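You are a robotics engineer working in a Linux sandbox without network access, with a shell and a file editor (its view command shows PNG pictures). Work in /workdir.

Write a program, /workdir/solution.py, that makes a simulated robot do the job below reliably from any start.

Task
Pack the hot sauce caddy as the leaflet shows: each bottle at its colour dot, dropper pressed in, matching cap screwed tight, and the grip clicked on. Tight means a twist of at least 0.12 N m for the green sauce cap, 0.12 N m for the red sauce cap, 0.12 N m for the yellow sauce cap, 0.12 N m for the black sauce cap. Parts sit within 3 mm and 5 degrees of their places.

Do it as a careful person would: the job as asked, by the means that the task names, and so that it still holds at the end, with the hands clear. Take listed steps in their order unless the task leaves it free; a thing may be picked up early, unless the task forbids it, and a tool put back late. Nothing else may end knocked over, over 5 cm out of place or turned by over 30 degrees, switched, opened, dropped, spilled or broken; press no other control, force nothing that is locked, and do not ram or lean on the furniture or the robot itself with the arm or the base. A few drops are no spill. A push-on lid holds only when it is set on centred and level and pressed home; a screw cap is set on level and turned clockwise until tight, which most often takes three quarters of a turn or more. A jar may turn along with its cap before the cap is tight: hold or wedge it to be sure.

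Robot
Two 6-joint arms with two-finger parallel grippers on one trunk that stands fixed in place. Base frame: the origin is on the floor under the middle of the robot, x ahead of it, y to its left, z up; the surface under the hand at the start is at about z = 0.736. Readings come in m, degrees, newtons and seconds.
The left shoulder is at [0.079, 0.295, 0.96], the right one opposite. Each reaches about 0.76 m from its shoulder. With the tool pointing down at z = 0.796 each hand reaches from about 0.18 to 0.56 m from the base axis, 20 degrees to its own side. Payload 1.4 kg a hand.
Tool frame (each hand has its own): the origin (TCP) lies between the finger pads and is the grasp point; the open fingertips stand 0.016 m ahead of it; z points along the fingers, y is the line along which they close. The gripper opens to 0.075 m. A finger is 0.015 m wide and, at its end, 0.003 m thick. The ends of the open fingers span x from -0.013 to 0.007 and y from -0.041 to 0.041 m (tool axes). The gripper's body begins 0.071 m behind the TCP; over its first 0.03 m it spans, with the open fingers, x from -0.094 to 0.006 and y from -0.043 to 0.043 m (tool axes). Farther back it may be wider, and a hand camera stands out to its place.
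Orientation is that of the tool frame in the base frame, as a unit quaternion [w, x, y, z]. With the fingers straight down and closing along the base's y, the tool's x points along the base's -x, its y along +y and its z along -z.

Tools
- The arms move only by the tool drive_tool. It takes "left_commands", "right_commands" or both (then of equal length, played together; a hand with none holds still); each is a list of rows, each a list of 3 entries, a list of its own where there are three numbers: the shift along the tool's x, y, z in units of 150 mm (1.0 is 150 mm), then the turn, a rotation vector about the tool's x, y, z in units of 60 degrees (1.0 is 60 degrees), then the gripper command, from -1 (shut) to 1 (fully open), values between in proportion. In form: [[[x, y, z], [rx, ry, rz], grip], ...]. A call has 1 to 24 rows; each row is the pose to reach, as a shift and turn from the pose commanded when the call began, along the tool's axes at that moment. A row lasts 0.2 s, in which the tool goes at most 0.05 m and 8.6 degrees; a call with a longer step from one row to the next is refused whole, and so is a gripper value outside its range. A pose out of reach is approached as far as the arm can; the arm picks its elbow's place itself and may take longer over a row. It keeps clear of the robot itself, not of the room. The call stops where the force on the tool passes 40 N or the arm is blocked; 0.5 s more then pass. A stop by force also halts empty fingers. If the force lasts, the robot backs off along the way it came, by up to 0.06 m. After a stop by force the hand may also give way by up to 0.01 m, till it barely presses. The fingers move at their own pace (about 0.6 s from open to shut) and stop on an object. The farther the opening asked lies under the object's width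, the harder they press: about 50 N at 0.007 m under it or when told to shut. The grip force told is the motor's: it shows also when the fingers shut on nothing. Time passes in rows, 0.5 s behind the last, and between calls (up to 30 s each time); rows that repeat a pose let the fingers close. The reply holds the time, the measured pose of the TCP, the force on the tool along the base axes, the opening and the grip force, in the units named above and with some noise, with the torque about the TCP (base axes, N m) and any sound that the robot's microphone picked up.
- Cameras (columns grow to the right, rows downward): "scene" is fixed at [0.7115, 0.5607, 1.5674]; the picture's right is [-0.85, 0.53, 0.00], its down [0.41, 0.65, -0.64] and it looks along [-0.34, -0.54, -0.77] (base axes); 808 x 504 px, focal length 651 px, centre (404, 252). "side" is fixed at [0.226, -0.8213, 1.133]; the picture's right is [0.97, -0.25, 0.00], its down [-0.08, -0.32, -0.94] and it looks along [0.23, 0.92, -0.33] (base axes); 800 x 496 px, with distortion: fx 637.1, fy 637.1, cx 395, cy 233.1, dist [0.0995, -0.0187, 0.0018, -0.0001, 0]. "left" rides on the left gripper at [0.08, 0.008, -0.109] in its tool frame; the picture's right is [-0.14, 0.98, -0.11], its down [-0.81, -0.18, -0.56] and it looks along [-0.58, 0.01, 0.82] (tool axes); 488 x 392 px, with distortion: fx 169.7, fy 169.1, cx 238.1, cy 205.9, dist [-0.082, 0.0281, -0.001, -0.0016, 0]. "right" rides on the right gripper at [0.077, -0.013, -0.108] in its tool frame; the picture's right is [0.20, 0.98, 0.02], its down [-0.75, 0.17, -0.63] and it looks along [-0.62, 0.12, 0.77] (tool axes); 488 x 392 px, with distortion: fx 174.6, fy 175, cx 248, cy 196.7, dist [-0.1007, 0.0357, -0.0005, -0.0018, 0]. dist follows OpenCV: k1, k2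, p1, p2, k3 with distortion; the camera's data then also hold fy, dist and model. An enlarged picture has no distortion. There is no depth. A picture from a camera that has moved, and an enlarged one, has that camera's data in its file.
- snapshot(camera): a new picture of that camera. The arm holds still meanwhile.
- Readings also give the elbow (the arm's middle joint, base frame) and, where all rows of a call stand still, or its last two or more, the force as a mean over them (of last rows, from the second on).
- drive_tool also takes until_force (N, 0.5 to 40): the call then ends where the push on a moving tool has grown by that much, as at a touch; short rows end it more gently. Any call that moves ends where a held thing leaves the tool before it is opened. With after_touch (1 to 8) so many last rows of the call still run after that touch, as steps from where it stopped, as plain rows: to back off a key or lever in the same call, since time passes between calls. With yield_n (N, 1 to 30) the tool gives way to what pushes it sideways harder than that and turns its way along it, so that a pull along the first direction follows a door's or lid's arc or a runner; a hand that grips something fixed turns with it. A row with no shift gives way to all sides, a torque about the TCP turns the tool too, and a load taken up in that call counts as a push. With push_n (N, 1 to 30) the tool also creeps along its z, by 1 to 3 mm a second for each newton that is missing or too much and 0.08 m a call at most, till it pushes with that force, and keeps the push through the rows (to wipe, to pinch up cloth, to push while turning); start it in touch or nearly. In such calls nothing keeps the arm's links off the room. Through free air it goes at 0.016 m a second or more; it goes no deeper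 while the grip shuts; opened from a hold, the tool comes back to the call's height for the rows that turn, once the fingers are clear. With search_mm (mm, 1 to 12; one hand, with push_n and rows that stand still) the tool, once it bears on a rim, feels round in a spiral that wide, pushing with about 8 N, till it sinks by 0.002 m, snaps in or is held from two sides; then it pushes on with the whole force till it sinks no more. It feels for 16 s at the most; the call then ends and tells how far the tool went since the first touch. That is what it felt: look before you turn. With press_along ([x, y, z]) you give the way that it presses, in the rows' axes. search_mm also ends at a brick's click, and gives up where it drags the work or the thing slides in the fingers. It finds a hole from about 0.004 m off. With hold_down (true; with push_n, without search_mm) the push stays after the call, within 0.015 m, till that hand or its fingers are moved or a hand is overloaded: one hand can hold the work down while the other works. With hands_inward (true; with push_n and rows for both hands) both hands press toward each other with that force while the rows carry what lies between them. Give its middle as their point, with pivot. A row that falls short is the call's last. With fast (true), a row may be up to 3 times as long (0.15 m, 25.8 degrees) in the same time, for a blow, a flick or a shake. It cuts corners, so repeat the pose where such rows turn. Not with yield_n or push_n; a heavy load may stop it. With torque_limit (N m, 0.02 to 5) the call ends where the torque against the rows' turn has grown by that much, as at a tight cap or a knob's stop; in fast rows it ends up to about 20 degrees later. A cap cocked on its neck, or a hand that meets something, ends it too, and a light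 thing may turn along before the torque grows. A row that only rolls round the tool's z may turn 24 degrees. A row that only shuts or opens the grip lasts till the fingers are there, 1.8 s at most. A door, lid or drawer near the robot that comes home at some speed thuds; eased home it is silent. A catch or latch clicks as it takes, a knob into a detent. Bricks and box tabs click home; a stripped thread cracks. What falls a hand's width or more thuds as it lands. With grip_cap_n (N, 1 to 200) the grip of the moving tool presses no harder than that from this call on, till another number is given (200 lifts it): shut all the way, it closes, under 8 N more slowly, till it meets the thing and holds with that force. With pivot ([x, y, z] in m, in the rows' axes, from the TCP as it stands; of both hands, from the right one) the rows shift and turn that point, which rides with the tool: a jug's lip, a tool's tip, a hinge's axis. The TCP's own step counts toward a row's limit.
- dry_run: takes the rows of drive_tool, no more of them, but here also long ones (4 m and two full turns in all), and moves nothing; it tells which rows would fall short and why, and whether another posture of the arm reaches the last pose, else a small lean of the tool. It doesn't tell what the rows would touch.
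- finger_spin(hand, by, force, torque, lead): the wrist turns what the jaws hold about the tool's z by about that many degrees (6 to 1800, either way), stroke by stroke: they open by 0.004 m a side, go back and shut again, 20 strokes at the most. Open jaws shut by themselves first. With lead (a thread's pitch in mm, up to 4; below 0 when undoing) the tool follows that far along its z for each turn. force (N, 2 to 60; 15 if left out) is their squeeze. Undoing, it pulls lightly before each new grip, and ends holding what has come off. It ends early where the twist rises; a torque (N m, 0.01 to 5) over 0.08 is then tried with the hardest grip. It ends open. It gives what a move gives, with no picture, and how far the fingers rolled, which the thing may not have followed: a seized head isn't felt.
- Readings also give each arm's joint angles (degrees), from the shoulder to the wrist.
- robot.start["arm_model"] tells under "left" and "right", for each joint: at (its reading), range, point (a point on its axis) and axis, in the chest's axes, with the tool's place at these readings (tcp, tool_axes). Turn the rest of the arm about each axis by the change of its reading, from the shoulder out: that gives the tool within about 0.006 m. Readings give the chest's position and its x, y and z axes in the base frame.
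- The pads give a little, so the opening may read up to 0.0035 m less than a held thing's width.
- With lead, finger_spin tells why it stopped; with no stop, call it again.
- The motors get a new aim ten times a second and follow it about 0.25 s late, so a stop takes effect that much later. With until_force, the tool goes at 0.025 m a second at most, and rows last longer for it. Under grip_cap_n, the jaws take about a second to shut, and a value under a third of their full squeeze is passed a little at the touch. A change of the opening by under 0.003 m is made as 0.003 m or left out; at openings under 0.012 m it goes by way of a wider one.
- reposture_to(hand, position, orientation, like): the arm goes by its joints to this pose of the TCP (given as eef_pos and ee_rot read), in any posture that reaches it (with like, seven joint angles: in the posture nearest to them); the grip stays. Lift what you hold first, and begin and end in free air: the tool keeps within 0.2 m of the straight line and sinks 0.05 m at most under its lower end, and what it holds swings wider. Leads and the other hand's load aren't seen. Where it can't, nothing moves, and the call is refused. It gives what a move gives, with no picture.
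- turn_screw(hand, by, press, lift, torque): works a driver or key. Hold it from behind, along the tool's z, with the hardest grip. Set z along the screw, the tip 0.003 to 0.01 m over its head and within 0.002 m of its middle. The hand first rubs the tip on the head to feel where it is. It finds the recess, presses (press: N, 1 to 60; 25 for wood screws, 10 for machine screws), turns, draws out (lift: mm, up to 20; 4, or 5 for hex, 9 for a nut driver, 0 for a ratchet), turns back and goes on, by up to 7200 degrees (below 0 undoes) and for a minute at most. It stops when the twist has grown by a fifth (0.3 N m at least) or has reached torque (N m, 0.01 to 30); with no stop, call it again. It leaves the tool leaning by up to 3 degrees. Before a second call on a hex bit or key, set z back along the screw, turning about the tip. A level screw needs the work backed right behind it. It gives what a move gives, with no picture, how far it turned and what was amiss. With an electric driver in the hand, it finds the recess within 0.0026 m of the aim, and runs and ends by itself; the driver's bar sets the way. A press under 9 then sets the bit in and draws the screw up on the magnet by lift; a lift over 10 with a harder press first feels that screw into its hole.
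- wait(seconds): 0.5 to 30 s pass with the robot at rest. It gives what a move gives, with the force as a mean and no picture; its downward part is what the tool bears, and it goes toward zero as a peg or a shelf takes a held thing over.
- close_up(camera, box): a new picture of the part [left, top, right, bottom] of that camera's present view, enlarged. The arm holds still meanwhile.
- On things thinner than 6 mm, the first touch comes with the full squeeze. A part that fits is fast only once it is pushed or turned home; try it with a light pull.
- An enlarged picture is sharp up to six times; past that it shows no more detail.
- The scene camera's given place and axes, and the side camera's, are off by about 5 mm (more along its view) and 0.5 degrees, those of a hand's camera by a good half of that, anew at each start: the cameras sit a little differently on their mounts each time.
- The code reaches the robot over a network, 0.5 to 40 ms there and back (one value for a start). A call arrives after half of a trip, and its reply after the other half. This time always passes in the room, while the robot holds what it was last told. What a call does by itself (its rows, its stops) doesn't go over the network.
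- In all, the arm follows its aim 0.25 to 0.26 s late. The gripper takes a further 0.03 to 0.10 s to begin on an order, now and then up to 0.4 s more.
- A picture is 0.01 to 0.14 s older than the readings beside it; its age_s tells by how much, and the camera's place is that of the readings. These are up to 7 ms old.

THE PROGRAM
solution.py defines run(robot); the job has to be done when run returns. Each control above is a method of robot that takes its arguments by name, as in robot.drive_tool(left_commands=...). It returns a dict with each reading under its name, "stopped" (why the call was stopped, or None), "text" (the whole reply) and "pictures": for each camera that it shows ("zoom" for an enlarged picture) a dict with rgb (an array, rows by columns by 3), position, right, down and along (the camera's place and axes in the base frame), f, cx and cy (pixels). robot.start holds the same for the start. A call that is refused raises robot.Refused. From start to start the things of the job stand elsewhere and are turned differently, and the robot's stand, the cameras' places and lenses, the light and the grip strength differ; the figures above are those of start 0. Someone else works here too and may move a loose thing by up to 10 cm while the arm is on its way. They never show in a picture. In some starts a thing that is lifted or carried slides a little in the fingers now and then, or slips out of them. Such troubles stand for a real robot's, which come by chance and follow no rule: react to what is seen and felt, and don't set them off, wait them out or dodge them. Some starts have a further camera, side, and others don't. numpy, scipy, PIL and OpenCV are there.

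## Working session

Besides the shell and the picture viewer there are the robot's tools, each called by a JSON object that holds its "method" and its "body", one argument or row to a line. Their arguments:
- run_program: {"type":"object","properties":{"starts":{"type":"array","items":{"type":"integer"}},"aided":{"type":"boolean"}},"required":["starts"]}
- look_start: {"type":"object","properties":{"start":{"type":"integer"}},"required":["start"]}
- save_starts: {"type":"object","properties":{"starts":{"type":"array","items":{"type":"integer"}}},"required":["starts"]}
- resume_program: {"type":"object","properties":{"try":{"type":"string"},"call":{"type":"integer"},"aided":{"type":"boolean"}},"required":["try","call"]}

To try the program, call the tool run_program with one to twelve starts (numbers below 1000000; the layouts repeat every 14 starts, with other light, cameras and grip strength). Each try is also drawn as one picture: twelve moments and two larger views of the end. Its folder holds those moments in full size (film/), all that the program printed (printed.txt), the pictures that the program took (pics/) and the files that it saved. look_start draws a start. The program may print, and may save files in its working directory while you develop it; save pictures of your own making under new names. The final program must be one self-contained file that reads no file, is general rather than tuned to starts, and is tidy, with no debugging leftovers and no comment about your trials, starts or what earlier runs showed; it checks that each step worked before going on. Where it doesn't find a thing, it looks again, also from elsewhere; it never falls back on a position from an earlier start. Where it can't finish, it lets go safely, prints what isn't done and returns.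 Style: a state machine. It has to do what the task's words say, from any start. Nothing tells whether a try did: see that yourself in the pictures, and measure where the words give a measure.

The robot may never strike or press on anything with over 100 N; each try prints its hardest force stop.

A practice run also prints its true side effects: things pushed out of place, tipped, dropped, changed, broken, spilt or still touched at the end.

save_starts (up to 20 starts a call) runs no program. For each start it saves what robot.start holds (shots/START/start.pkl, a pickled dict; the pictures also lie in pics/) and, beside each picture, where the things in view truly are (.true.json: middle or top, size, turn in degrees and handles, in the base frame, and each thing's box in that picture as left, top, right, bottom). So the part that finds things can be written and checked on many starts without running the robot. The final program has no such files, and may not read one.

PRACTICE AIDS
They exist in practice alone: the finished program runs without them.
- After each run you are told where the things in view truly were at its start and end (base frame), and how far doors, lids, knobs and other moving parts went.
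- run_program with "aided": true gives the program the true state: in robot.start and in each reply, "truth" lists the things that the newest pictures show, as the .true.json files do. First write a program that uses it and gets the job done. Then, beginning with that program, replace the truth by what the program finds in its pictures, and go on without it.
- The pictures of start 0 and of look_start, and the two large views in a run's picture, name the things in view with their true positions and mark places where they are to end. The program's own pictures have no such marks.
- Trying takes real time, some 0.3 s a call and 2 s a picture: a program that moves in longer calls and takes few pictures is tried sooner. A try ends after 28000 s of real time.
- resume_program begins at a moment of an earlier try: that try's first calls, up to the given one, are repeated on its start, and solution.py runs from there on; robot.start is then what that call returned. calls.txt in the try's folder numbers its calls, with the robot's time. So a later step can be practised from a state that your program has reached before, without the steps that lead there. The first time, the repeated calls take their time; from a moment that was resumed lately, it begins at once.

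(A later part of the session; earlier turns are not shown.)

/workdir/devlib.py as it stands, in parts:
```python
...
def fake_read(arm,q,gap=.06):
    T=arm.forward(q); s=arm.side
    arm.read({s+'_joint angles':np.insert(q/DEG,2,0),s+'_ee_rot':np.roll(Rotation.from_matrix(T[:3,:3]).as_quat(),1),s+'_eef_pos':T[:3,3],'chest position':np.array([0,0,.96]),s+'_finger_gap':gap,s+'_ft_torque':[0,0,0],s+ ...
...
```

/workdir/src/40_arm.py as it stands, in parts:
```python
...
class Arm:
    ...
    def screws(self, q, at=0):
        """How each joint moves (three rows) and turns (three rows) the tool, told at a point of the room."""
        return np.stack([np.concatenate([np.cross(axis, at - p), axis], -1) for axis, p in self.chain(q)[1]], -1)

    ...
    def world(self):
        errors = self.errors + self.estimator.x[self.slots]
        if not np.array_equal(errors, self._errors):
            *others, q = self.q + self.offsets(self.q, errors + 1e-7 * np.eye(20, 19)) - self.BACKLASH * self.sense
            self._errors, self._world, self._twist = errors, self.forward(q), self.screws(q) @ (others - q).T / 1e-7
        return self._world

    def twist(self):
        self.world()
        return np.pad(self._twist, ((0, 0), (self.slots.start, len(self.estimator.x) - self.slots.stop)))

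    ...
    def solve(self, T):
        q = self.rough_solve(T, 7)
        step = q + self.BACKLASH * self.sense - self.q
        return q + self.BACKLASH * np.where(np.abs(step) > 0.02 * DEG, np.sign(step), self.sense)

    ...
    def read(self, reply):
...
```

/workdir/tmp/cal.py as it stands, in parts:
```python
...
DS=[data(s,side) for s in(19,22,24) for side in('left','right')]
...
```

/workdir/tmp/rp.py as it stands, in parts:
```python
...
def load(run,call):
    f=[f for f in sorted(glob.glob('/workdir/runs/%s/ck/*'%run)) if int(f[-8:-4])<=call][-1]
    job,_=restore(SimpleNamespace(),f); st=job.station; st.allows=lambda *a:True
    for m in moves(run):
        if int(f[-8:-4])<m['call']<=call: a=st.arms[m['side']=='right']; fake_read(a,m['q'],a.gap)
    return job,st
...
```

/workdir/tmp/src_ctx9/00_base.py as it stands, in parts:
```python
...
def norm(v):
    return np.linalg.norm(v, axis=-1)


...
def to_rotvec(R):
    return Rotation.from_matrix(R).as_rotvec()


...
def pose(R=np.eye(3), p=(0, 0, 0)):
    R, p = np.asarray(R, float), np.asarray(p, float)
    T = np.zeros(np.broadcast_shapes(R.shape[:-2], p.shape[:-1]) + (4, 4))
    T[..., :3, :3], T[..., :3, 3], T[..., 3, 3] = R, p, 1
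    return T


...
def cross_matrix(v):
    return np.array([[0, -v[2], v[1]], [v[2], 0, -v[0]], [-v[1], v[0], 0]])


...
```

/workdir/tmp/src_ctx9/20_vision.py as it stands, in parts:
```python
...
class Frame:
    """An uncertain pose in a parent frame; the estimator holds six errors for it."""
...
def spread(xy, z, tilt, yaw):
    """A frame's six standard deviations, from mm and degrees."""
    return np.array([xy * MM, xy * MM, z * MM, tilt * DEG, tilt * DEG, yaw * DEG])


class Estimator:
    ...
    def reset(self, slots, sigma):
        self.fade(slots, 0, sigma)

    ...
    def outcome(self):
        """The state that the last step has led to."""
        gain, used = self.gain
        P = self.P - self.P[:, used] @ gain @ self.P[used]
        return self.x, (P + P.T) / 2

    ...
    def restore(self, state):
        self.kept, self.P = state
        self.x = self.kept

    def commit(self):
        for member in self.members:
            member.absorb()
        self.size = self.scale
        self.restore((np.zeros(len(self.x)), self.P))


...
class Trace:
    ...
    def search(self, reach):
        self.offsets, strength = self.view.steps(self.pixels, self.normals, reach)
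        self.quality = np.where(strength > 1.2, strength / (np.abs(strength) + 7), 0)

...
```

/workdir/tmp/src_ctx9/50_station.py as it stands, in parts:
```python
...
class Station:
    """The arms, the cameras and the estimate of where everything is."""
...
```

```bash
cd /workdir && cat > tmp/cal11.py <<'E'
import sys; sys.argv=sys.argv[:1]; exec(open('/workdir/tmp/cal.py').read())
np.set_printoptions(precision=1)
for gs,rs in((0,1),(5,1),(5,2)):
 print('gauge',gs,'resid x',rs)
 for d in DS:
    st=Station(SimpleNamespace(start=dev_util.load(0))); a=st.arms[d.a.side=='right']; a.mount.T=d.M.copy(); e=st.estimator; e.reset(a.mount.slots,spread(1,1,.2,.2)); X=[]
    G=Frame(e,None,pose(p=(.4,0,.8)),spread(gs,gs,gs*.07,gs*.07)); G0=G.T.copy()
    e.reset(slice(a.slots.start+7,a.slots.start+13),spread(3,3.5,.35,.3)*rs)
    for i,(q,s,C0) in enumerate(zip(d.Q,d.S,d.C)):
        fake_read(a,q); a.sense=s; R=np.diag([.3e-3]*3+[.06*DEG]*3)**2
        for it in range(4):
            C=G.world()@inv(G0)@C0
            T=a.mount.world(); M=a.mount.twist()-G.twist(); M[:3]-=cross_matrix(T[:3,3])@M[3:]; r=np.r_[(C-T)[:3,3],to_rotvec(C[:3,:3]@T[:3,:3].T)]
            if not it: X.append((r@inv(M@e.P@M.T+R)@r,norm(r[:3])/MM))
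            e.solve(M.T@inv(R)@M,M.T@inv(R)@r)
        e.restore(e.outcome()); e.commit()
        if d.name=='24r' and gs==5 and rs==1 and i<14: print('   ',np.array(X[-1]),q/DEG,a.errors[:6]/DEG,np.abs(np.linalg.solve(a.screws(q),a.calibration@a.errors)).max()/DEG)
    X=np.array(X); print(d.name,'chi',X[:4,0],np.percentile(X[:,0],[50,90,100]),'mm',X[:4,1],np.percentile(X[4:,1],[50,90,100]),a.errors[:6]/DEG,a.errors[6:7]*10,a.errors[7:10]/MM,a.errors[10:13]/DEG,(G.T-G0)[:3,3]/MM)
E
python tmp/cal11.py; cat tmp/cal8.py
```

```text
gauge 0 resid x 1
19l chi [4.0 3.5 1.9 2.4] [ 2.1  5.6 12.9] mm [7.6 1.9 1.1 1.1] [0.6 1.0 1.8] [ 0.0  0.2  0.4  2.1  2.3 -1.4] [9.5] [ 1.5  1.6 -3.9] [-0.1  0.3 -0.1] [0.0 0.0 0.0]
19r chi [4.9 3.8 2.7 4.5] [ 3.8 13.1 25.2] mm [10.2  1.3  1.7  1.6] [0.9 1.6 3.7] [-0.9  1.1  0.6  4.5  1.0 -0.6] [10.4] [ 2.5  0.8 -3.6] [ 0.6  0.2 -0.3] [0.0 0.0 0.0]
22l chi [7.6 1.2 3.6 4.0] [3.1 6.0 8.8] mm [7.7 1.0 2.5 1.3] [0.6 1.1 1.3] [-0.0  0.0  0.2  0.3  0.8 -5.1] [9.3] [-1.5  1.1 -4.4] [ 0.1 -0.4  0.5] [0.0 0.0 0.0]
22r chi [1.8 2.5 3.4 1.2] [  2.5   7.5 174.6] mm [3.9 0.9 1.3 0.6] [0.7 1.1 7.3] [ 0.0  0.3  0.5 -0.5 -1.3  2.5] [9.0] [ 1.0  0.9 -4.3] [-0.1  0.3  0.2] [0.0 0.0 0.0]
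24l chi [5.9 3.9 4.2 2.8] [ 2.3  5.8 71.8] mm [12.7  0.4  1.1  0.4] [0.5 0.9 3.5] [-0.6  0.3  0.2  1.0 -1.2 -2.1] [10.2] [3.6 4.7 0.1] [-0.1  0.2 -0.1] [0.0 0.0 0.0]
24r chi [10.9  2.4  3.9 15.8] [ 18.6  97.2 191.1] mm [12.7  0.7  1.3  2.9] [2.3 4.1 5.9] [ 1.0  1.1 -0.9  6.8  1.4 -2.2] [9.1] [1.0 0.5 1.0] [-0.4  0.4  0.3] [0.0 0.0 0.0]
gauge 5 resid x 1
19l chi [3.0 2.9 1.7 2.3] [1.7 4.4 8.8] mm [7.6 1.9 1.0 1.2] [0.5 1.0 1.6] [-0.0  0.2  0.4  2.0  2.3 -1.4] [9.6] [ 0.4 -0.2 -0.6] [-0.1  0.3 -0.0] [-0.7 -1.9  3.3]
19r chi [3.7 3.5 2.4 4.0] [ 2.6  6.3 10.3] mm [10.2  1.4  1.6  1.6] [0.7 1.4 2.5] [-0.6  0.8  0.7  4.6  1.0 -0.6] [10.0] [0.6 1.4 0.2] [ 0.5  0.0 -0.1] [-2.7  0.3  3.6]
22l chi [5.7 1.4 2.8 3.9] [ 3.0  6.0 10.1] mm [7.7 1.2 2.8 1.2] [0.6 1.1 1.3] [-0.0 -0.0  0.1  0.3  0.8 -5.1] [9.3] [ 1.3 -2.1 -2.3] [ 0.1 -0.1  0.3] [ 1.6 -3.2  2.2]
22r chi [1.5 2.1 2.7 1.1] [  2.7   7.2 174.8] mm [3.9 0.8 1.1 0.6] [0.7 1.1 7.4] [ 0.0  0.3  0.5 -0.5 -1.3  2.5] [9.1] [-3.7 -1.0  3.0] [-0.2  0.2  0.1] [-4.4 -2.0  6.6]
24l chi [3.1 3.1 3.5 2.9] [1.7 4.2 5.4] mm [12.7  0.5  1.2  0.9] [0.5 0.8 1.1] [ 0.1  0.3  0.2  1.0 -1.2 -2.1] [10.2] [ 1.9  1.2 -2.3] [-0.1  0.1 -0.0] [-1.0 -3.5 -2.6]
    [ 9.1 12.7] [  7.2  17.1 102.1  29.2  46.3  21.3] [ 0.0  0.5  0.4  6.5  1.1 -2.7] 6.910189910377866
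    [1.2 0.6] [  3.5  32.5 108.5  11.1  14.3  -2.9] [ 0.0  0.5  0.3  6.3  1.3 -2.4] 7.179391131812884
    [3.3 1.5] [ 13.1  43.7 101.8  35.2  11.8  66.1] [ 0.2  0.4  0.2  6.3  1.2 -2.6] 9.255809956923073
    [2.4 1.6] [ 4.0 41.0 72.4 63.9 38.2 96.1] [ 0.3  0.5  0.3  6.1  1.2 -2.5] 10.048922096301968
    [1.6 1.3] [12.6 62.6 61.8 72.3 11.6 82.7] [ 0.6  0.4  0.3  6.1  1.2 -2.5] 14.865702414105208
    [2.6 1.7] [ 4.2 61.3 50.3 47.6 41.4 27.1] [ 0.7  0.5  0.1  6.3  1.3 -2.5] 18.128213099438454
    [4.3 1.4] [15.1 34.3 68.8 23.8 44.1 58.2] [ 0.7  0.5  0.1  6.3  1.3 -2.6] 10.325177279245752
    [2.4 1.1] [24.6 32.3 51.1 45.8 72.1 98.7] [ 0.6  0.5  0.1  6.3  1.3 -2.6] 11.523855921073707
    [4.3 1.1] [ 45.3  54.6  60.1  -1.0  38.0 100.5] [ 0.6  0.8  0.1  6.4  1.4 -2.5] 11.368443558265799
    [2.2 1.3] [42.4 67.7 34.7 33.1 63.4 74.1] [ 0.7  0.7  0.1  6.4  1.4 -2.5] 24.98297066334978
    [1.1 0.7] [40.6 55.8 30.4 79.3 85.5 62.5] [ 0.7  0.7  0.2  6.4  1.4 -2.5] 26.32330350390927
    [2.3 0.6] [ 48.8  62.2  34.7  38.0 103.5  19.6] [ 0.7  0.7  0.2  6.4  1.4 -2.5] 19.443515787322724
    [1.0 0.4] [ 48.2  28.8  32.5  82.1 115.6  52.4] [ 0.7  0.7  0.1  6.4  1.4 -2.5] 7.989616545173129
    [1.7 0.9] [ 41.3  36.7  36.4  78.3  70.0 -28.8] [ 0.7  0.7  0.1  6.4  1.4 -2.5] 14.150089638043509
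24r chi [9.1 1.2 3.3 2.4] [ 2.3  6.7 20.4] mm [12.7  0.6  1.5  1.6] [0.8 1.3 2.0] [ 0.7  0.6  0.2  6.4  1.4 -2.5] [10.1] [ 0.4 -2.6  0.1] [-0.4  0.1  0.1] [-0.5 -5.7 -1.0]
gauge 5 resid x 2
19l chi [2.6 2.8 1.5 2.6] [1.7 4.3 8.6] mm [7.6 2.6 1.0 1.3] [0.5 1.0 1.6] [-0.0  0.2  0.4  2.0  2.3 -1.4] [9.6] [ 0.1 -0.4 -1.1] [-0.1  0.4 -0.0] [-1.2 -2.1  2.9]
19r chi [3.3 3.1 2.4 4.2] [ 2.4  6.3 10.5] mm [10.2  1.6  1.7  1.7] [0.7 1.4 2.9] [-0.6  0.8  0.7  4.6  1.0 -0.6] [10.0] [0.6 1.5 0.2] [ 0.6  0.0 -0.1] [-2.7  0.4  3.7]
22l chi [4.9 1.1 2.3 3.9] [2.5 5.2 9.9] mm [7.7 1.1 3.5 1.0] [0.6 1.0 1.2] [-0.0  0.0  0.3  0.2  0.8 -5.0] [9.6] [-5.8  2.4 -8.6] [-0.1 -0.4  0.3] [-5.3  1.3 -3.2]
22r chi [1.3 1.9 2.3 1.2] [ 2.5  8.5 77.7] mm [3.9 0.9 0.9 0.6] [0.7 1.3 8.0] [-0.7  0.4  0.5 -0.5 -1.3  2.5] [9.2] [ -2.4   0.7 -10.6] [-0.9  0.1  0.4] [ -4.5  -1.5 -10.1]
24l chi [2.5 2.5 4.0 3.0] [1.7 4.1 5.3] mm [12.7  0.4  1.6  0.9] [0.5 0.9 1.1] [ 0.1  0.3  0.2  1.0 -1.2 -2.1] [10.2] [ 2.1  1.1 -3.5] [-0.1  0.2 -0.0] [-0.8 -3.8 -3.6]
24r chi [7.9 1.2 3.4 2.1] [ 2.2  6.7 20.6] mm [12.7  1.5  1.4  1.9] [0.8 1.4 2.0] [ 0.7  0.7  0.2  6.4  1.4 -2.5] [10.1] [ 0.4 -2.9  0.0] [-0.4  0.1  0.1] [-0.3 -6.0 -1.1]
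import sys; MODES=sys.argv[1:]; sys.argv=sys.argv[:1]; exec(open('/workdir/tmp/cal4.py').read())
from scipy.optimize._numdiff import approx_derivative
def model(d,x,g,mode):
    dq=(x[12:18]+d.L*np.r_[0,g[2:6],0]-d.S*g[6:12])*DEG; q=d.Q+dq; F=d.a.forward(q); r=x[9:12]*DEG; v=x[6:9]*MM+np.cross(r,F[:,:3,3]-(.4,-.2*d.a.sign,.85)); w=np.c_[v,np.tile(r,(len(q),1))]
    W=np.r_[1,1,1,[1]*3]; lam=np.exp(g[1]) if 'd' in mode else 1e-5
    def dls(at,w): J=jac(d.a,at)*W[:,None]; return (J.swapaxes(1,2)@np.linalg.solve(J@J.swapaxes(1,2)+lam**2*np.eye(6),(W*w)[...,None]))[...,0]
    c=dls(d.Q if 'Q' in mode else q,w)
    ref=4*DEG if 'C' in mode else norm(x[6:9])*DEG/7+np.exp(g[1])*50*DEG if 'W' in mode else abs(x[12:18]).max()*DEG if 'N' in mode else norm(dq) if 'A' in mode else norm(x[12:18]*DEG) if 'B' in mode else np.abs(dq).max(1) if 'M' in mode else (x[21]+4)*DEG
    size=(lambda c:np.abs(c).max(1)) if 'm' in mode else norm
    clip=lambda c:np.minimum(1,g[0]*ref/np.maximum(size(c),1e-9))[:,None]; s=clip(c+dq*('T' in mode))
    for _ in range(mode.count('i')):
        c=c*s if 'c' in mode else c; H=d.a.forward(q+c); c=c+dls(q+c,w-np.c_[(H-F)[:,:3,3],to_rotvec(H[:,:3,:3]@F[:,:3,:3].swapaxes(1,2))]); s=clip(c)
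    T=pose(to_matrix(s*r)@F[:,:3,:3],F[:,:3,3]+s*v) if 'l' in mode else d.a.forward(q+s*c)
    T=shifted(T,(x[18:21]+{'19':(.5,.3,1.5),'22':(1.5,2,1),'24':(2.5,1.3,-1)}[d.name[:2]])*MM)@d.M@pose(to_matrix(x[3:6]*DEG),x[:3]*MM)
    return np.c_[(d.C-T)[:,:3,3],to_rotvec(d.C[:,:3,:3]@T[:,:3,:3].transpose(0,2,1))]
sg=np.r_[[3]*3,[.3]*3,[25]*3,[1]*3,[.6]*3,[3]*3,[1.2]*3,3]; N=len(sg); NG=13
for mode in MODES:
    def f(z): return np.concatenate([np.r_[d.Wt@model(d,x,z[:NG],mode).ravel(),x/sg] for d,x in zip(DS,z[NG:].reshape(6,-1))])
    X=np.zeros((6,N)); X[:,15:18]=[(2.1,2.3,-1.4),(4.5,1,-.6),(.2,.8,-5),(-.5,-1.3,2.5),(1,-1.2,-2),(6.2,1.3,-2.5)]; X[:,6]=X[:,15]*4.6; X[:,10]=-1.1
    z0=np.r_[1.9,np.log(.02),1.35,-.3,7,16,.18,.07,.02,.03,.04,.06,-.5,X.ravel()]; ns=[len(d.Q)*6+N for d in DS]
    sp=np.zeros((sum(ns),len(z0)),bool); sp[:,:NG]=1
    for k in range(6): sp[sum(ns[:k]):sum(ns[:k+1]),NG+N*k:NG+N+N*k]=1
    r=least_squares(f,z0,lambda z:approx_derivative(f,z,'2-point',abs_step=1e-3,sparsity=sp).toarray(),loss='soft_l1',f_scale=2.5,max_nfev=30); z=r.x
    print(mode,'chi %.0f'%(2*r.cost),'k %.2f'%z[0],'lam,rho',np.exp(z[[1,12]])*100,*(('sag',z[2:6],'b',z[6:12]) if 'v' in mode else ()))
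    for d,x in zip(DS,z[NG:].reshape(6,-1)):
        e=model(d,x,z[:NG],mode); print('  ',d.name,'%.0f'%np.sum((d.Wt@e.ravel())**2),e.std(0)/([MM]*3+[DEG]*3),'w',x[6:12],'o',x[12:18],'G',x[18:]) if 'v' in mode else 0
    pickle.dump(z,open('cal8.pkl','wb'))
```

```bash
cd /workdir && grep -n -i "dropper" runs/041_start23/log.txt | head -40 | cut -c1-190; echo; grep -n -i "dropper" runs/041_start24/log.txt | head -24 | cut -c1-190; python - <<'E'
import json,glob,collections
c=collections.Counter()
for f in glob.glob('/workdir/shots/*/pics/*scene*.true.json'):
    d=json.load(open(f)); d=d if isinstance(d,list) else d.get('things',d)
    for t in d: c[t['name'],round(t.get('tilt',0)/5)*5]+=1
print(c)
E
```

```text
61:[85] candidate dropper 0.37 [ 403.7 -126.2  751.1]
62:[88]   fit dropper x2 1 #39 le 0.99/1.0 d0.7 #40 ri 0.88/0.9 d0.8 #41 sc 0.94/1.0 d0.8
63:[88] found dropper [ 404.2 -126.8  760.3] yaw -16.5 tilt 0.4 | true [ 400.0 -129.0  758.0] yaw -67.0 tilt 0
64:[88] candidate dropper 0.36 [ 368.7 -256.2  751.1]
65:[91]   fit dropper x2 1 #42 le 0.94/0.9 d0.8 #43 ri 0.80/1.0 d1.0 #44 sc 0.66/1.0 d1.1
66:[91] found dropper [ 369.2 -255.7  759.9] yaw 4.3 tilt 1.1 | true [ 365.0 -258.0  758.0] yaw 92.0 tilt 0
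67:[91] candidate dropper 0.34 [ 621.2 -197.2  743.4]
69:[92]   fit dropper x2 0 #45 sc 0.95/1.0 d0.7
70:[92] found dropper [ 620.7 -203.4  762.4] yaw 168.4 tilt 178.9 | true [ 618.0 -203.0  758.0] yaw -54.0 tilt 0
71:[92] candidate dropper 0.31 [ 455.7 -283.7  750.9]
72:[95]   fit dropper x2 2 #46 le 0.86/1.0 d1.5 #47 ri 0.91/1.0 d2.0 #48 sc 0.88/1.0 d1.6
73:[95] found dropper [ 455.0 -285.0  760.4] yaw -5.8 tilt 0.6 | true [ 451.0 -288.0  758.0] yaw 136.0 tilt 0
334:[652] fetch dropper direct 2.0 plan 2.0 right [-2.6  1.5 27.1] slant 20 goal [358.1  90.6 146.7] [ 0.0 -0.0  1.0]
337:[657]   fit dropper x2 9 #276 le 0.98/1.0 d4.0 #277 ri 0.94/1.0 d0.7
338:[661]   fit dropper x2 3 #278 le 0.88/0.5 d0.4 #279 ri 0.95/1.0 d0.7
340:[664] grasp dropper [ 368.5 -259.0  758.2] yaw 4.6 tilt 0.6 | true [ 365.0 -258.0  758.0] yaw 92.0 tilt 0 gap 12.2 of 13.5
341:[667]   fit dropper x2 4 #280 le 0.88/0.7 d0.3 #281 ri 0.84/0.7 d0.5
342:[667] held dropper [ 369.1 -258.5  774.3] yaw 4.8 tilt 0.5 | true [ 365.0 -258.0  774.0] yaw 92.0 tilt 0 [-0.1  0.2  0.0] [-0.4  0.2  0.2]
345:[674]   fit dropper x2 7 #283 le 0.94/0.8 d1.5 #284 ri 0.87/0.6 d0.1 #285 sc 0.88/0.7 d1.5
346:[674] line_up 6.52 dropper [357.1  97.2 911.9] yaw 120.2 tilt 1.4 | true [353.0  98.0 912.0] yaw -153.0 tilt 1 || red bottle [357.9  90.8 818.8] yaw -179.7 tilt 0.2 | true [353.0  91.0 8
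349:[689]   fit dropper x2 4 #287 le 0.94/0.8 d1.0 #288 ri 0.81/0.5 d0.4
350:[689] line_up 0.85 dropper [358.0  91.5 902.2] yaw 120.2 tilt 0.6 | true [354.0  92.0 902.0] yaw -153.0 tilt 0 || red bottle [357.9  90.8 818.8] yaw -179.7 tilt 0.3 | true [353.0  91.0 8
361:[712]   fit dropper x2 15 #290 le 0.98/0.9 d4.5 #291 ri 0.88/0.8 d4.2 #292 sc 0.84/0.4 d4.4
362:[712] inserted [0.8 0.6 1.4] t[-0.3 -0.2] dropper [357.8  90.4 896.0] yaw 120.1 tilt 0.7 | true [353.0  91.0 896.0] yaw -153.0 tilt 0 || red bottle [358.0  90.8 818.9] yaw -179.7 tilt 0.
363:[712] judge dropper False [0.8 0.6 1.4] t[-0.3 -0.2]
364:[712] STATE DROPPERS t 551 cpu 49 mb 488
370:[718]   fit dropper x2 1 #295 ri 0.94/0.8 d0.4 #296 sc 0.86/0.4 d0.4
384:[743]   fit dropper x2 1 #299 ri 0.94/0.8 d1.3 #300 sc 0.84/0.4 d1.3
385:[743] judge dropper True [0.7 0.5 0.2] t[0.1 0.7]
386:[743] STATE DROPPERS t 588 cpu 50 mb 488
387:[743] fetch dropper direct 2.3 plan 2.3 left [-4.4 -1.2 26.6] slant 30 goal [422.2  91.6 146.6] [ 0.0 -0.0  1.0]
389:[747]   fit dropper x2 12 #301 le 0.95/0.9 d2.4 #302 ri 0.88/0.9 d0.1 #303 sc 0.96/1.0 d0.3
390:[751]   fit dropper x2 6 #304 le 0.96/0.9 d1.0
392:[753] grasp dropper [ 403.8 -129.0  758.2] yaw -16.2 tilt 0.3 | true [ 400.0 -130.0  759.0] yaw -67.0 tilt 1 gap 12.1 of 13.5
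393:[757]   fit dropper x2 7 #305 le 0.90/0.7 d1.3 #306 ri 0.86/0.5 d0.6 #307 sc 0.88/0.4 d0.6
394:[757] held dropper [ 404.8 -130.9  774.7] yaw -16.2 tilt 0.3 | true [ 401.0 -131.0  774.0] yaw -67.0 tilt 0 [-0.4  0.2  0.2] [-1.1 -0.2 -0.6]
397:[764]   fit dropper x2 2 #310 le 0.91/0.6 d0.9 #311 ri 0.83/0.4 d0.9 #312 sc 0.87/0.7 d0.9
398:[764] line_up 10.72 dropper [423.2  98.4 920.4] yaw -60.0 tilt 1.4 | true [419.0  98.0 921.0] yaw -111.0 tilt 0 || green bottle [421.5  91.8 818.4] yaw -179.7 tilt 0.2 | true [417.0  92.
401:[772]   fit dropper x2 1 #315 le 0.93/0.6 d0.2 #316 ri 0.78/0.3 d0.3 #317 sc 0.91/0.6 d0.3
402:[772] line_up 0.62 dropper [422.5  91.4 903.8] yaw -59.6 tilt 0.5 | true [418.0  92.0 904.0] yaw -111.0 tilt 1 || green bottle [421.6  91.7 818.4] yaw -179.7 tilt 0.1 | true [417.0  92.0

63:[104] candidate dropper 0.40 [671.2 -64.2 753.1]
66:[105]   fit dropper x2 0 #51 sc 0.95/1.0 d0.4
67:[105] found dropper [671.3 -64.5 759.2] yaw 173.9 tilt 178.7 | true [670.0 -69.0 765.0] yaw 113.0 tilt 0
68:[105] candidate dropper 0.32 [388.7 -18.7 758.2]
69:[109]   fit dropper x2 7 #52 le 0.95/1.0 d1.5 #53 ri 0.89/1.0 d1.7 #54 sc 0.92/1.0 d2.2 #55 si 0.99/1.0 d1.1
70:[109] found dropper [389.7 -19.9 767.2] yaw -8.4 tilt 0.4 | true [387.0 -23.0 765.0] yaw -25.0 tilt 0
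71:[109] candidate dropper 0.32 [533.7 -78.7 758.6]
72:[112]   fit dropper x2 1 #56 le 0.92/1.0 d0.7 #57 sc 0.96/1.0 d0.9 #58 si 0.98/1.0 d0.5
73:[112] found dropper [534.1 -79.4 767.2] yaw -12.0 tilt 0.2 | true [532.0 -82.0 765.0] yaw 69.0 tilt 0
74:[112] candidate dropper 0.22 [436.2 -55.7 761.2]
76:[116]   fit dropper x2 1 #59 le 0.90/1.0 d0.7 #60 ri 0.85/1.0 d0.8 #61 sc 0.87/1.0 d0.8 #62 si 0.94/1.0 d0.7
77:[116] found dropper [436.9 -55.8 768.2] yaw -39.2 tilt 49.7 | true [435.0 -59.0 766.0] yaw -170.0 tilt 50
256:[558] fetch dropper direct 1.7 plan 1.7 left [-1.1  0.6 26.2] slant 10 goal [363.5 129.9 138.9] [-0.0  0.0  1.0]
258:[563]   fit dropper x2 21 #303 le 0.97/1.0 d3.0 #304 ri 0.96/1.0 d0.1 #305 sc 0.85/0.5 d0.4 #306 si 0.93/0.4 d0.7
259:[567]   fit dropper x2 1 #307 le 0.99/1.0 d0.2 #308 si 0.90/0.4 d0.1
261:[569] grasp dropper [388.5 -21.0 766.2] yaw -8.9 tilt 0.2 | true [387.0 -24.0 765.0] yaw -25.0 tilt 0 gap 11.5 of 12.8
262:[573]   fit dropper x2 10 #309 le 0.90/0.5 d0.5 #310 ri 0.84/0.4 d0.6 #311 si 0.93/0.7 d0.6
263:[573] held dropper [387.8 -21.7 780.3] yaw -8.7 tilt 0.2 | true [386.0 -24.0 779.0] yaw -25.0 tilt 0 [-0.1 -0.0  0.0] [-0.3 -0.4 -0.1]
266:[581]   fit dropper x2 11 #314 le 0.82/0.5 d1.2 #315 ri 0.77/0.6 d1.7 #316 sc 0.79/0.4 d1.7 #317 si 0.85/0.7 d1.7
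267:[581] line_up 10.02 dropper [362.5 135.8 917.3] yaw 29.8 tilt 0.3 | true [361.0 134.0 916.0] yaw 14.0 tilt 0 || red bottle [363.3 129.2 823.4] yaw -0.0 tilt 0.1 | true [362.0 128.0 822.0
270:[590]   fit dropper x2 3 #320 le 0.84/0.5 d0.2 #321 ri 0.75/0.5 d0.4 #322 si 0.86/0.6 d0.3
271:[590] line_up 0.83 dropper [363.2 129.0 902.2] yaw 30.3 tilt 0.3 | true [361.0 127.0 901.0] yaw 15.0 tilt 1 || red bottle [363.3 129.5 823.4] yaw -0.0 tilt 0.1 | true [362.0 128.0 822.0]
283:[608]   fit dropper x2 5 #325 le 0.94/1.0 d2.1 #326 ri 0.94/0.8 d2.0 #327 sc 0.88/0.4 d2.1 #328 si 0.99/0.9 d2.0
284:[608] inserted [-0.2 -0.0  0.3] t[ 0.1 -0.2] dropper [363.2 129.6 895.4] yaw 30.4 tilt 0.3 | true [361.0 128.0 894.0] yaw 15.0 tilt 0 || red bottle [363.2 129.6 823.3] yaw -0.0 tilt 0.2 
Counter({('dropper insert', 0): 203, ('sauce caddy', 0): 54, ('low divider', 0): 54, ('tall divider', 0): 54, ('red sauce bottle', 0): 54, ('black sauce bottle', 0): 54, ('caddy grip', 0): 54, ('red sauce cap', 0): 54, ('yellow sauce cap', 0): 54, ('green sauce bottle', 0): 51, ('black sauce cap', 0): 51, ('yellow sauce bottle', 0): 50, ('green sauce cap', 0): 50, ('dropper insert', 50): 8, ('dropper insert', 20): 4, ('green sauce cap', 90): 4, ('yellow sauce bottle', 90): 4, ('green sauce bottle', 90): 3, ('black sauce cap', 90): 3, ('bottle board', 0): 1})
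```

```bash
cd /workdir && grep -h "\] grasp" runs/041_*/log.txt | python -c "
import sys,re,collections,numpy as np
d=collections.defaultdict(list)
for l in sys.stdin:
    n=re.search(r'grasp (.*?) \[',l)[1].split()[-1]; g,w=map(float,re.search(r'gap (\S+) of (\S+)',l).groups()); d[n,round(w/6)].append(g-w)
for k,v in sorted(d.items()): print(k,len(v),np.percentile(v,[0,10,50,90,100]).round(1))
"; sed -n '/^class Trace/,$p' src/20_vision.py
```

```text
('bottle', 3) 5 [-0.5 -0.5 -0.5 -0.5 -0.5]
('bottle', 4) 91 [-2.4 -1.  -0.6 -0.2  0.8]
('bottle', 5) 41 [-4.1 -1.5 -0.8  0.8  1.6]
('bottle', 7) 4 [-1.7 -1.6 -1.2 -1.  -1. ]
('caddy', 1) 10 [-0.4 -0.4 -0.3 -0.1 -0.1]
('cap', 4) 22 [-1.1 -1.1 -1.  -0.9 -0.8]
('cap', 5) 13 [-1.1 -1.1 -0.9 -0.8 -0.7]
('divider', 1) 12 [-1.  -0.9 -0.8 -0.5 -0.4]
('divider', 8) 6 [-0.5 -0.5 -0.4 -0.3 -0.3]
('divider', 9) 2 [-0.2 -0.2 -0.1 -0.   0. ]
('dropper', 2) 38 [-1.6 -1.6 -1.5 -1.3 -1.2]
('grip', 3) 5 [-0.5 -0.5 -0.4 -0.3 -0.2]
('grip', 4) 2 [-0.4 -0.4 -0.3 -0.2 -0.2]
class Trace:
    """The edges of one body that one view should show, and the changes of colour near them."""

    def __init__(self, view, body, blockers=(), margin=3):
        self.view, self.body = view, body
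        eye, sized = view.eye, body.sized
        local_eye = apply(inv(sized), [eye])[0]
        points, tangents = body.shape.edges(local_eye)
        ids = np.flatnonzero(~body.shape.hides(points, local_eye, -0.12 * MM))
        whole = max(len(ids), 1)
        world = apply(sized, points)
        pixels, depth = view.project(world)
        run = view.project(world + 1e-4 * tangents @ sized[:3, :3].T)[0] - pixels
        self.length = norm(run) * depth / (1e-4 * view.f)
        ids = ids[view.inside(pixels[ids], margin) & (depth[ids] > 0.02) & (self.length[ids] > 0.15)]
        for other in blockers:
            if other is not body and len(ids):
                ids = ids[~other.hides(world[ids] + 3 * MM * unit(eye - world[ids]), eye, 0.7 * MM)]
        self.ids, self.share = ids, len(ids) / whole
        self.points, self.pixels, self.depth = points[ids], pixels[ids], depth[ids]
        self.normals = unit(run[ids, ::-1] * [1, -1])

    def search(self, reach):
        self.offsets, strength = self.view.steps(self.pixels, self.normals, reach)
        self.quality = np.where(strength > 1.2, strength / (np.abs(strength) + 7), 0)

    def motion(self):
        """How the estimator's errors move (six rows) and grow (one row) the body before the camera."""
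        M = np.pad(self.body.frame.twist() - self.view.frame.twist(), ((0, 1), (0, 0)))
        M[6, 0] = self.body.shape.scaled
        return M

    def flow(self):
        """The points' pixels and depths now, and how the pixels change with each row of the motion."""
        T, sized = self.view.frame.world(), self.body.sized
        world = apply(sized, self.points)
        pixels, depth = self.view.project(world, T)
        pull = self.view.f * T[:3, :2].T - (pixels - self.view.centre)[:, :, None] * T[:3, 2]
        pull /= depth[:, None, None]
        growth = pull @ (world - sized[:3, 3])[:, :, None]
        return pixels, depth, np.concatenate([pull, np.cross(world[:, None], pull), growth], -1)

    def equations(self, width):
        """Information and pull of the likeliest edges; merit tells how much of the outline is borne out."""
        pixels, depth, flow = self.flow()
        gaps = self.offsets - ((pixels - self.pixels) * self.normals).sum(1)[:, None]
        likelihood = self.quality * np.exp(-0.5 * (gaps / width) ** 2)
        best = np.arange(len(gaps)), likelihood.argmax(1)
        self.merit = np.mean(np.minimum(likelihood[best] / 0.35, 1)) - 0.12 * (1 - self.share)
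        weight = likelihood[best] / (0.5 ** 2 + (0.35 * MM * self.view.f / depth) ** 2) * min(1, 60 / len(gaps))
        J, M = np.einsum("ij,ijk->ik", self.normals, flow), self.motion()
        return M.T @ (J.T * weight @ J) @ M, M.T @ (J.T @ (weight * gaps[best]))

    def guesses(self, count=3):
        """The likeliest errors of the estimate, found by sliding the outline, and their coarseness in pixels."""
        estimator, M = self.body.frame.estimator, self.motion()
        values, vectors = np.linalg.eigh(M @ estimator.P @ M.T)
        roots, vectors = np.sqrt(values[values > 1e-13]), vectors[:, values > 1e-13]
        few = slice(None, None, len(self.ids) // 130 + 1)
        pixels, normals, flow = self.pixels[few], self.normals[few], self.flow()[2][few] @ (vectors * roots)
        drift = flow.mean(0)
        undo = np.linalg.pinv(drift)
        in_place = np.eye(len(roots)) - undo @ drift
        warp = np.sqrt(np.mean(np.sum((np.einsum("ij,ijk->ik", normals, flow) @ in_place) ** 2, 1)))
        reach, extent = 3.5 * norm(drift), norm(np.ptp(pixels, axis=0))
        if reach.max() < 3 and warp < 1:
            return []
        shrink = max(1, round(min(max(reach.max() / 22, warp / 2.5, extent / 160), extent / 30)))
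        xs, ys = (np.arange(-n, n + 1) for n in np.minimum(reach / shrink + 1, 45).astype(int))
        shifts = np.stack(np.meshgrid(xs, ys), -1).reshape(-1, 2).astype(np.int32)
        distance = np.sum(shifts @ inv(drift @ drift.T / shrink ** 2 + 0.3 * np.eye(2)) * shifts, 1)
        shifts, distance = shifts[distance < 14], distance[distance < 14]
        draws = int(np.clip(14 * (warp / shrink) ** 2, 1, 70))
        samples = np.random.default_rng(0).normal(size=(draws, len(roots))) @ in_place
        samples[0] = 0
        scores = np.array([self.view.edge_score(pixels + flow @ z, normals, shifts, shrink)
                           - 0.002 * (z @ z + distance) for z in samples])
        best, found = scores.max(0), []
        top, undo = best.max(), drift.T @ inv(drift @ drift.T + 0.1 * shrink ** 2 * np.eye(2))
        while len(found) < count and best.max() >= min(0.65 * top, top):
            k = best.argmax()
            z = samples[scores[:, k].argmax()] + undo @ shifts[k] * shrink
            found.append((estimator.kept + estimator.P @ M.T @ (vectors / roots) @ z, shrink))
            best[norm(shifts - shifts[k]) < 3] = -9
        return found


class Camera:
    """One of the robot's cameras, and the frame that tells where it truly is."""

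    def __init__(self, robot, name, frame):
        self.robot, self.name, self.frame = robot, name, frame
        picture = robot.start["pictures"][name]
        self.size = np.array(picture["rgb"].shape[1::-1])
        self.f, self.centre = picture["f"], np.array([picture["cx"], picture["cy"]])
        self.bulge = picture["dist"][:2] if picture.get("dist") is not None else (0, 0)

    def pixels(self, local):
        """Where points in the camera's axes show in its plain picture."""
        flat = local[..., :2] / np.maximum(local[..., 2:], 1e-6)
        r2 = np.minimum(np.sum(flat ** 2, -1), 3)[..., None]
        return self.f * flat * (1 + self.bulge[0] * r2 + self.bulge[1] * r2 ** 2) + self.centre

    def box_around(self, points, pad=0.0):
        """The part of the camera's view that holds the points, or None."""
        local = apply(inv(self.frame.world()), points)
        local = local[local[:, 2] > 0.3 * norm(local)]
        if not len(local):
            return None
        pixels = self.pixels(local)
        per_metre = self.f / local[:, 2].mean()
        low = np.clip(pixels.min(0) - pad * per_metre, 0, self.size)
        high = np.clip(pixels.max(0) + pad * per_metre, 0, self.size)
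        if (high - low).min() < 6:
            return None
        span = self.size * np.clip(((high - low) / self.size).max(), max(1 / 6, per_metre / 4500), 1)
        low = np.clip((low + high - span) / 2, 0, self.size - span)
        return [int(v) for v in (*low, *(low + span))]

    def shoot(self, box):
        return View(self.robot.close_up(camera=self.name, box=box)["pictures"]["zoom"], self.frame)

    def panorama(self, points):
        """One wide view of the points, joined from enlarged pictures; None if the camera sees few of them."""
        tiles, local = 2 if self.f > 0.5 * self.size[0] else 4, apply(inv(self.frame.world()), points)
        span, pixels = self.size / (0.9 * tiles + 0.1), self.pixels(local)
        local = local[((pixels > 0) & (pixels < self.size)).all(1)]
        if len(local) < 20:
            return None
        views = [self.shoot([int(v) for v in (*low, *(low + span))])
                 for low in itertools.product(*np.linspace(0, self.size - span, tiles).T)
                 if ((pixels > low) & (pixels < low + span)).all(1).any()]
        f = self.f * self.size[0] / span[0]
        flat = f * local[:, :2] / local[:, 2:]
        low, size = flat.min(0) - 20, np.ptp(flat, axis=0).astype(int) + 40
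        rgb = np.zeros((*size[::-1], 3), np.uint8)
        for view in views:
            M = np.column_stack([np.eye(2) * f / view.f, -view.centre * f / view.f - low])
            cv2.warpAffine(view.rgb, M, size.tolist(), rgb, cv2.INTER_LINEAR, cv2.BORDER_TRANSPARENT)
        return View({"rgb": rgb, "f": f, "cx": 0.5 - low[0], "cy": 0.5 - low[1]}, self.frame)
```

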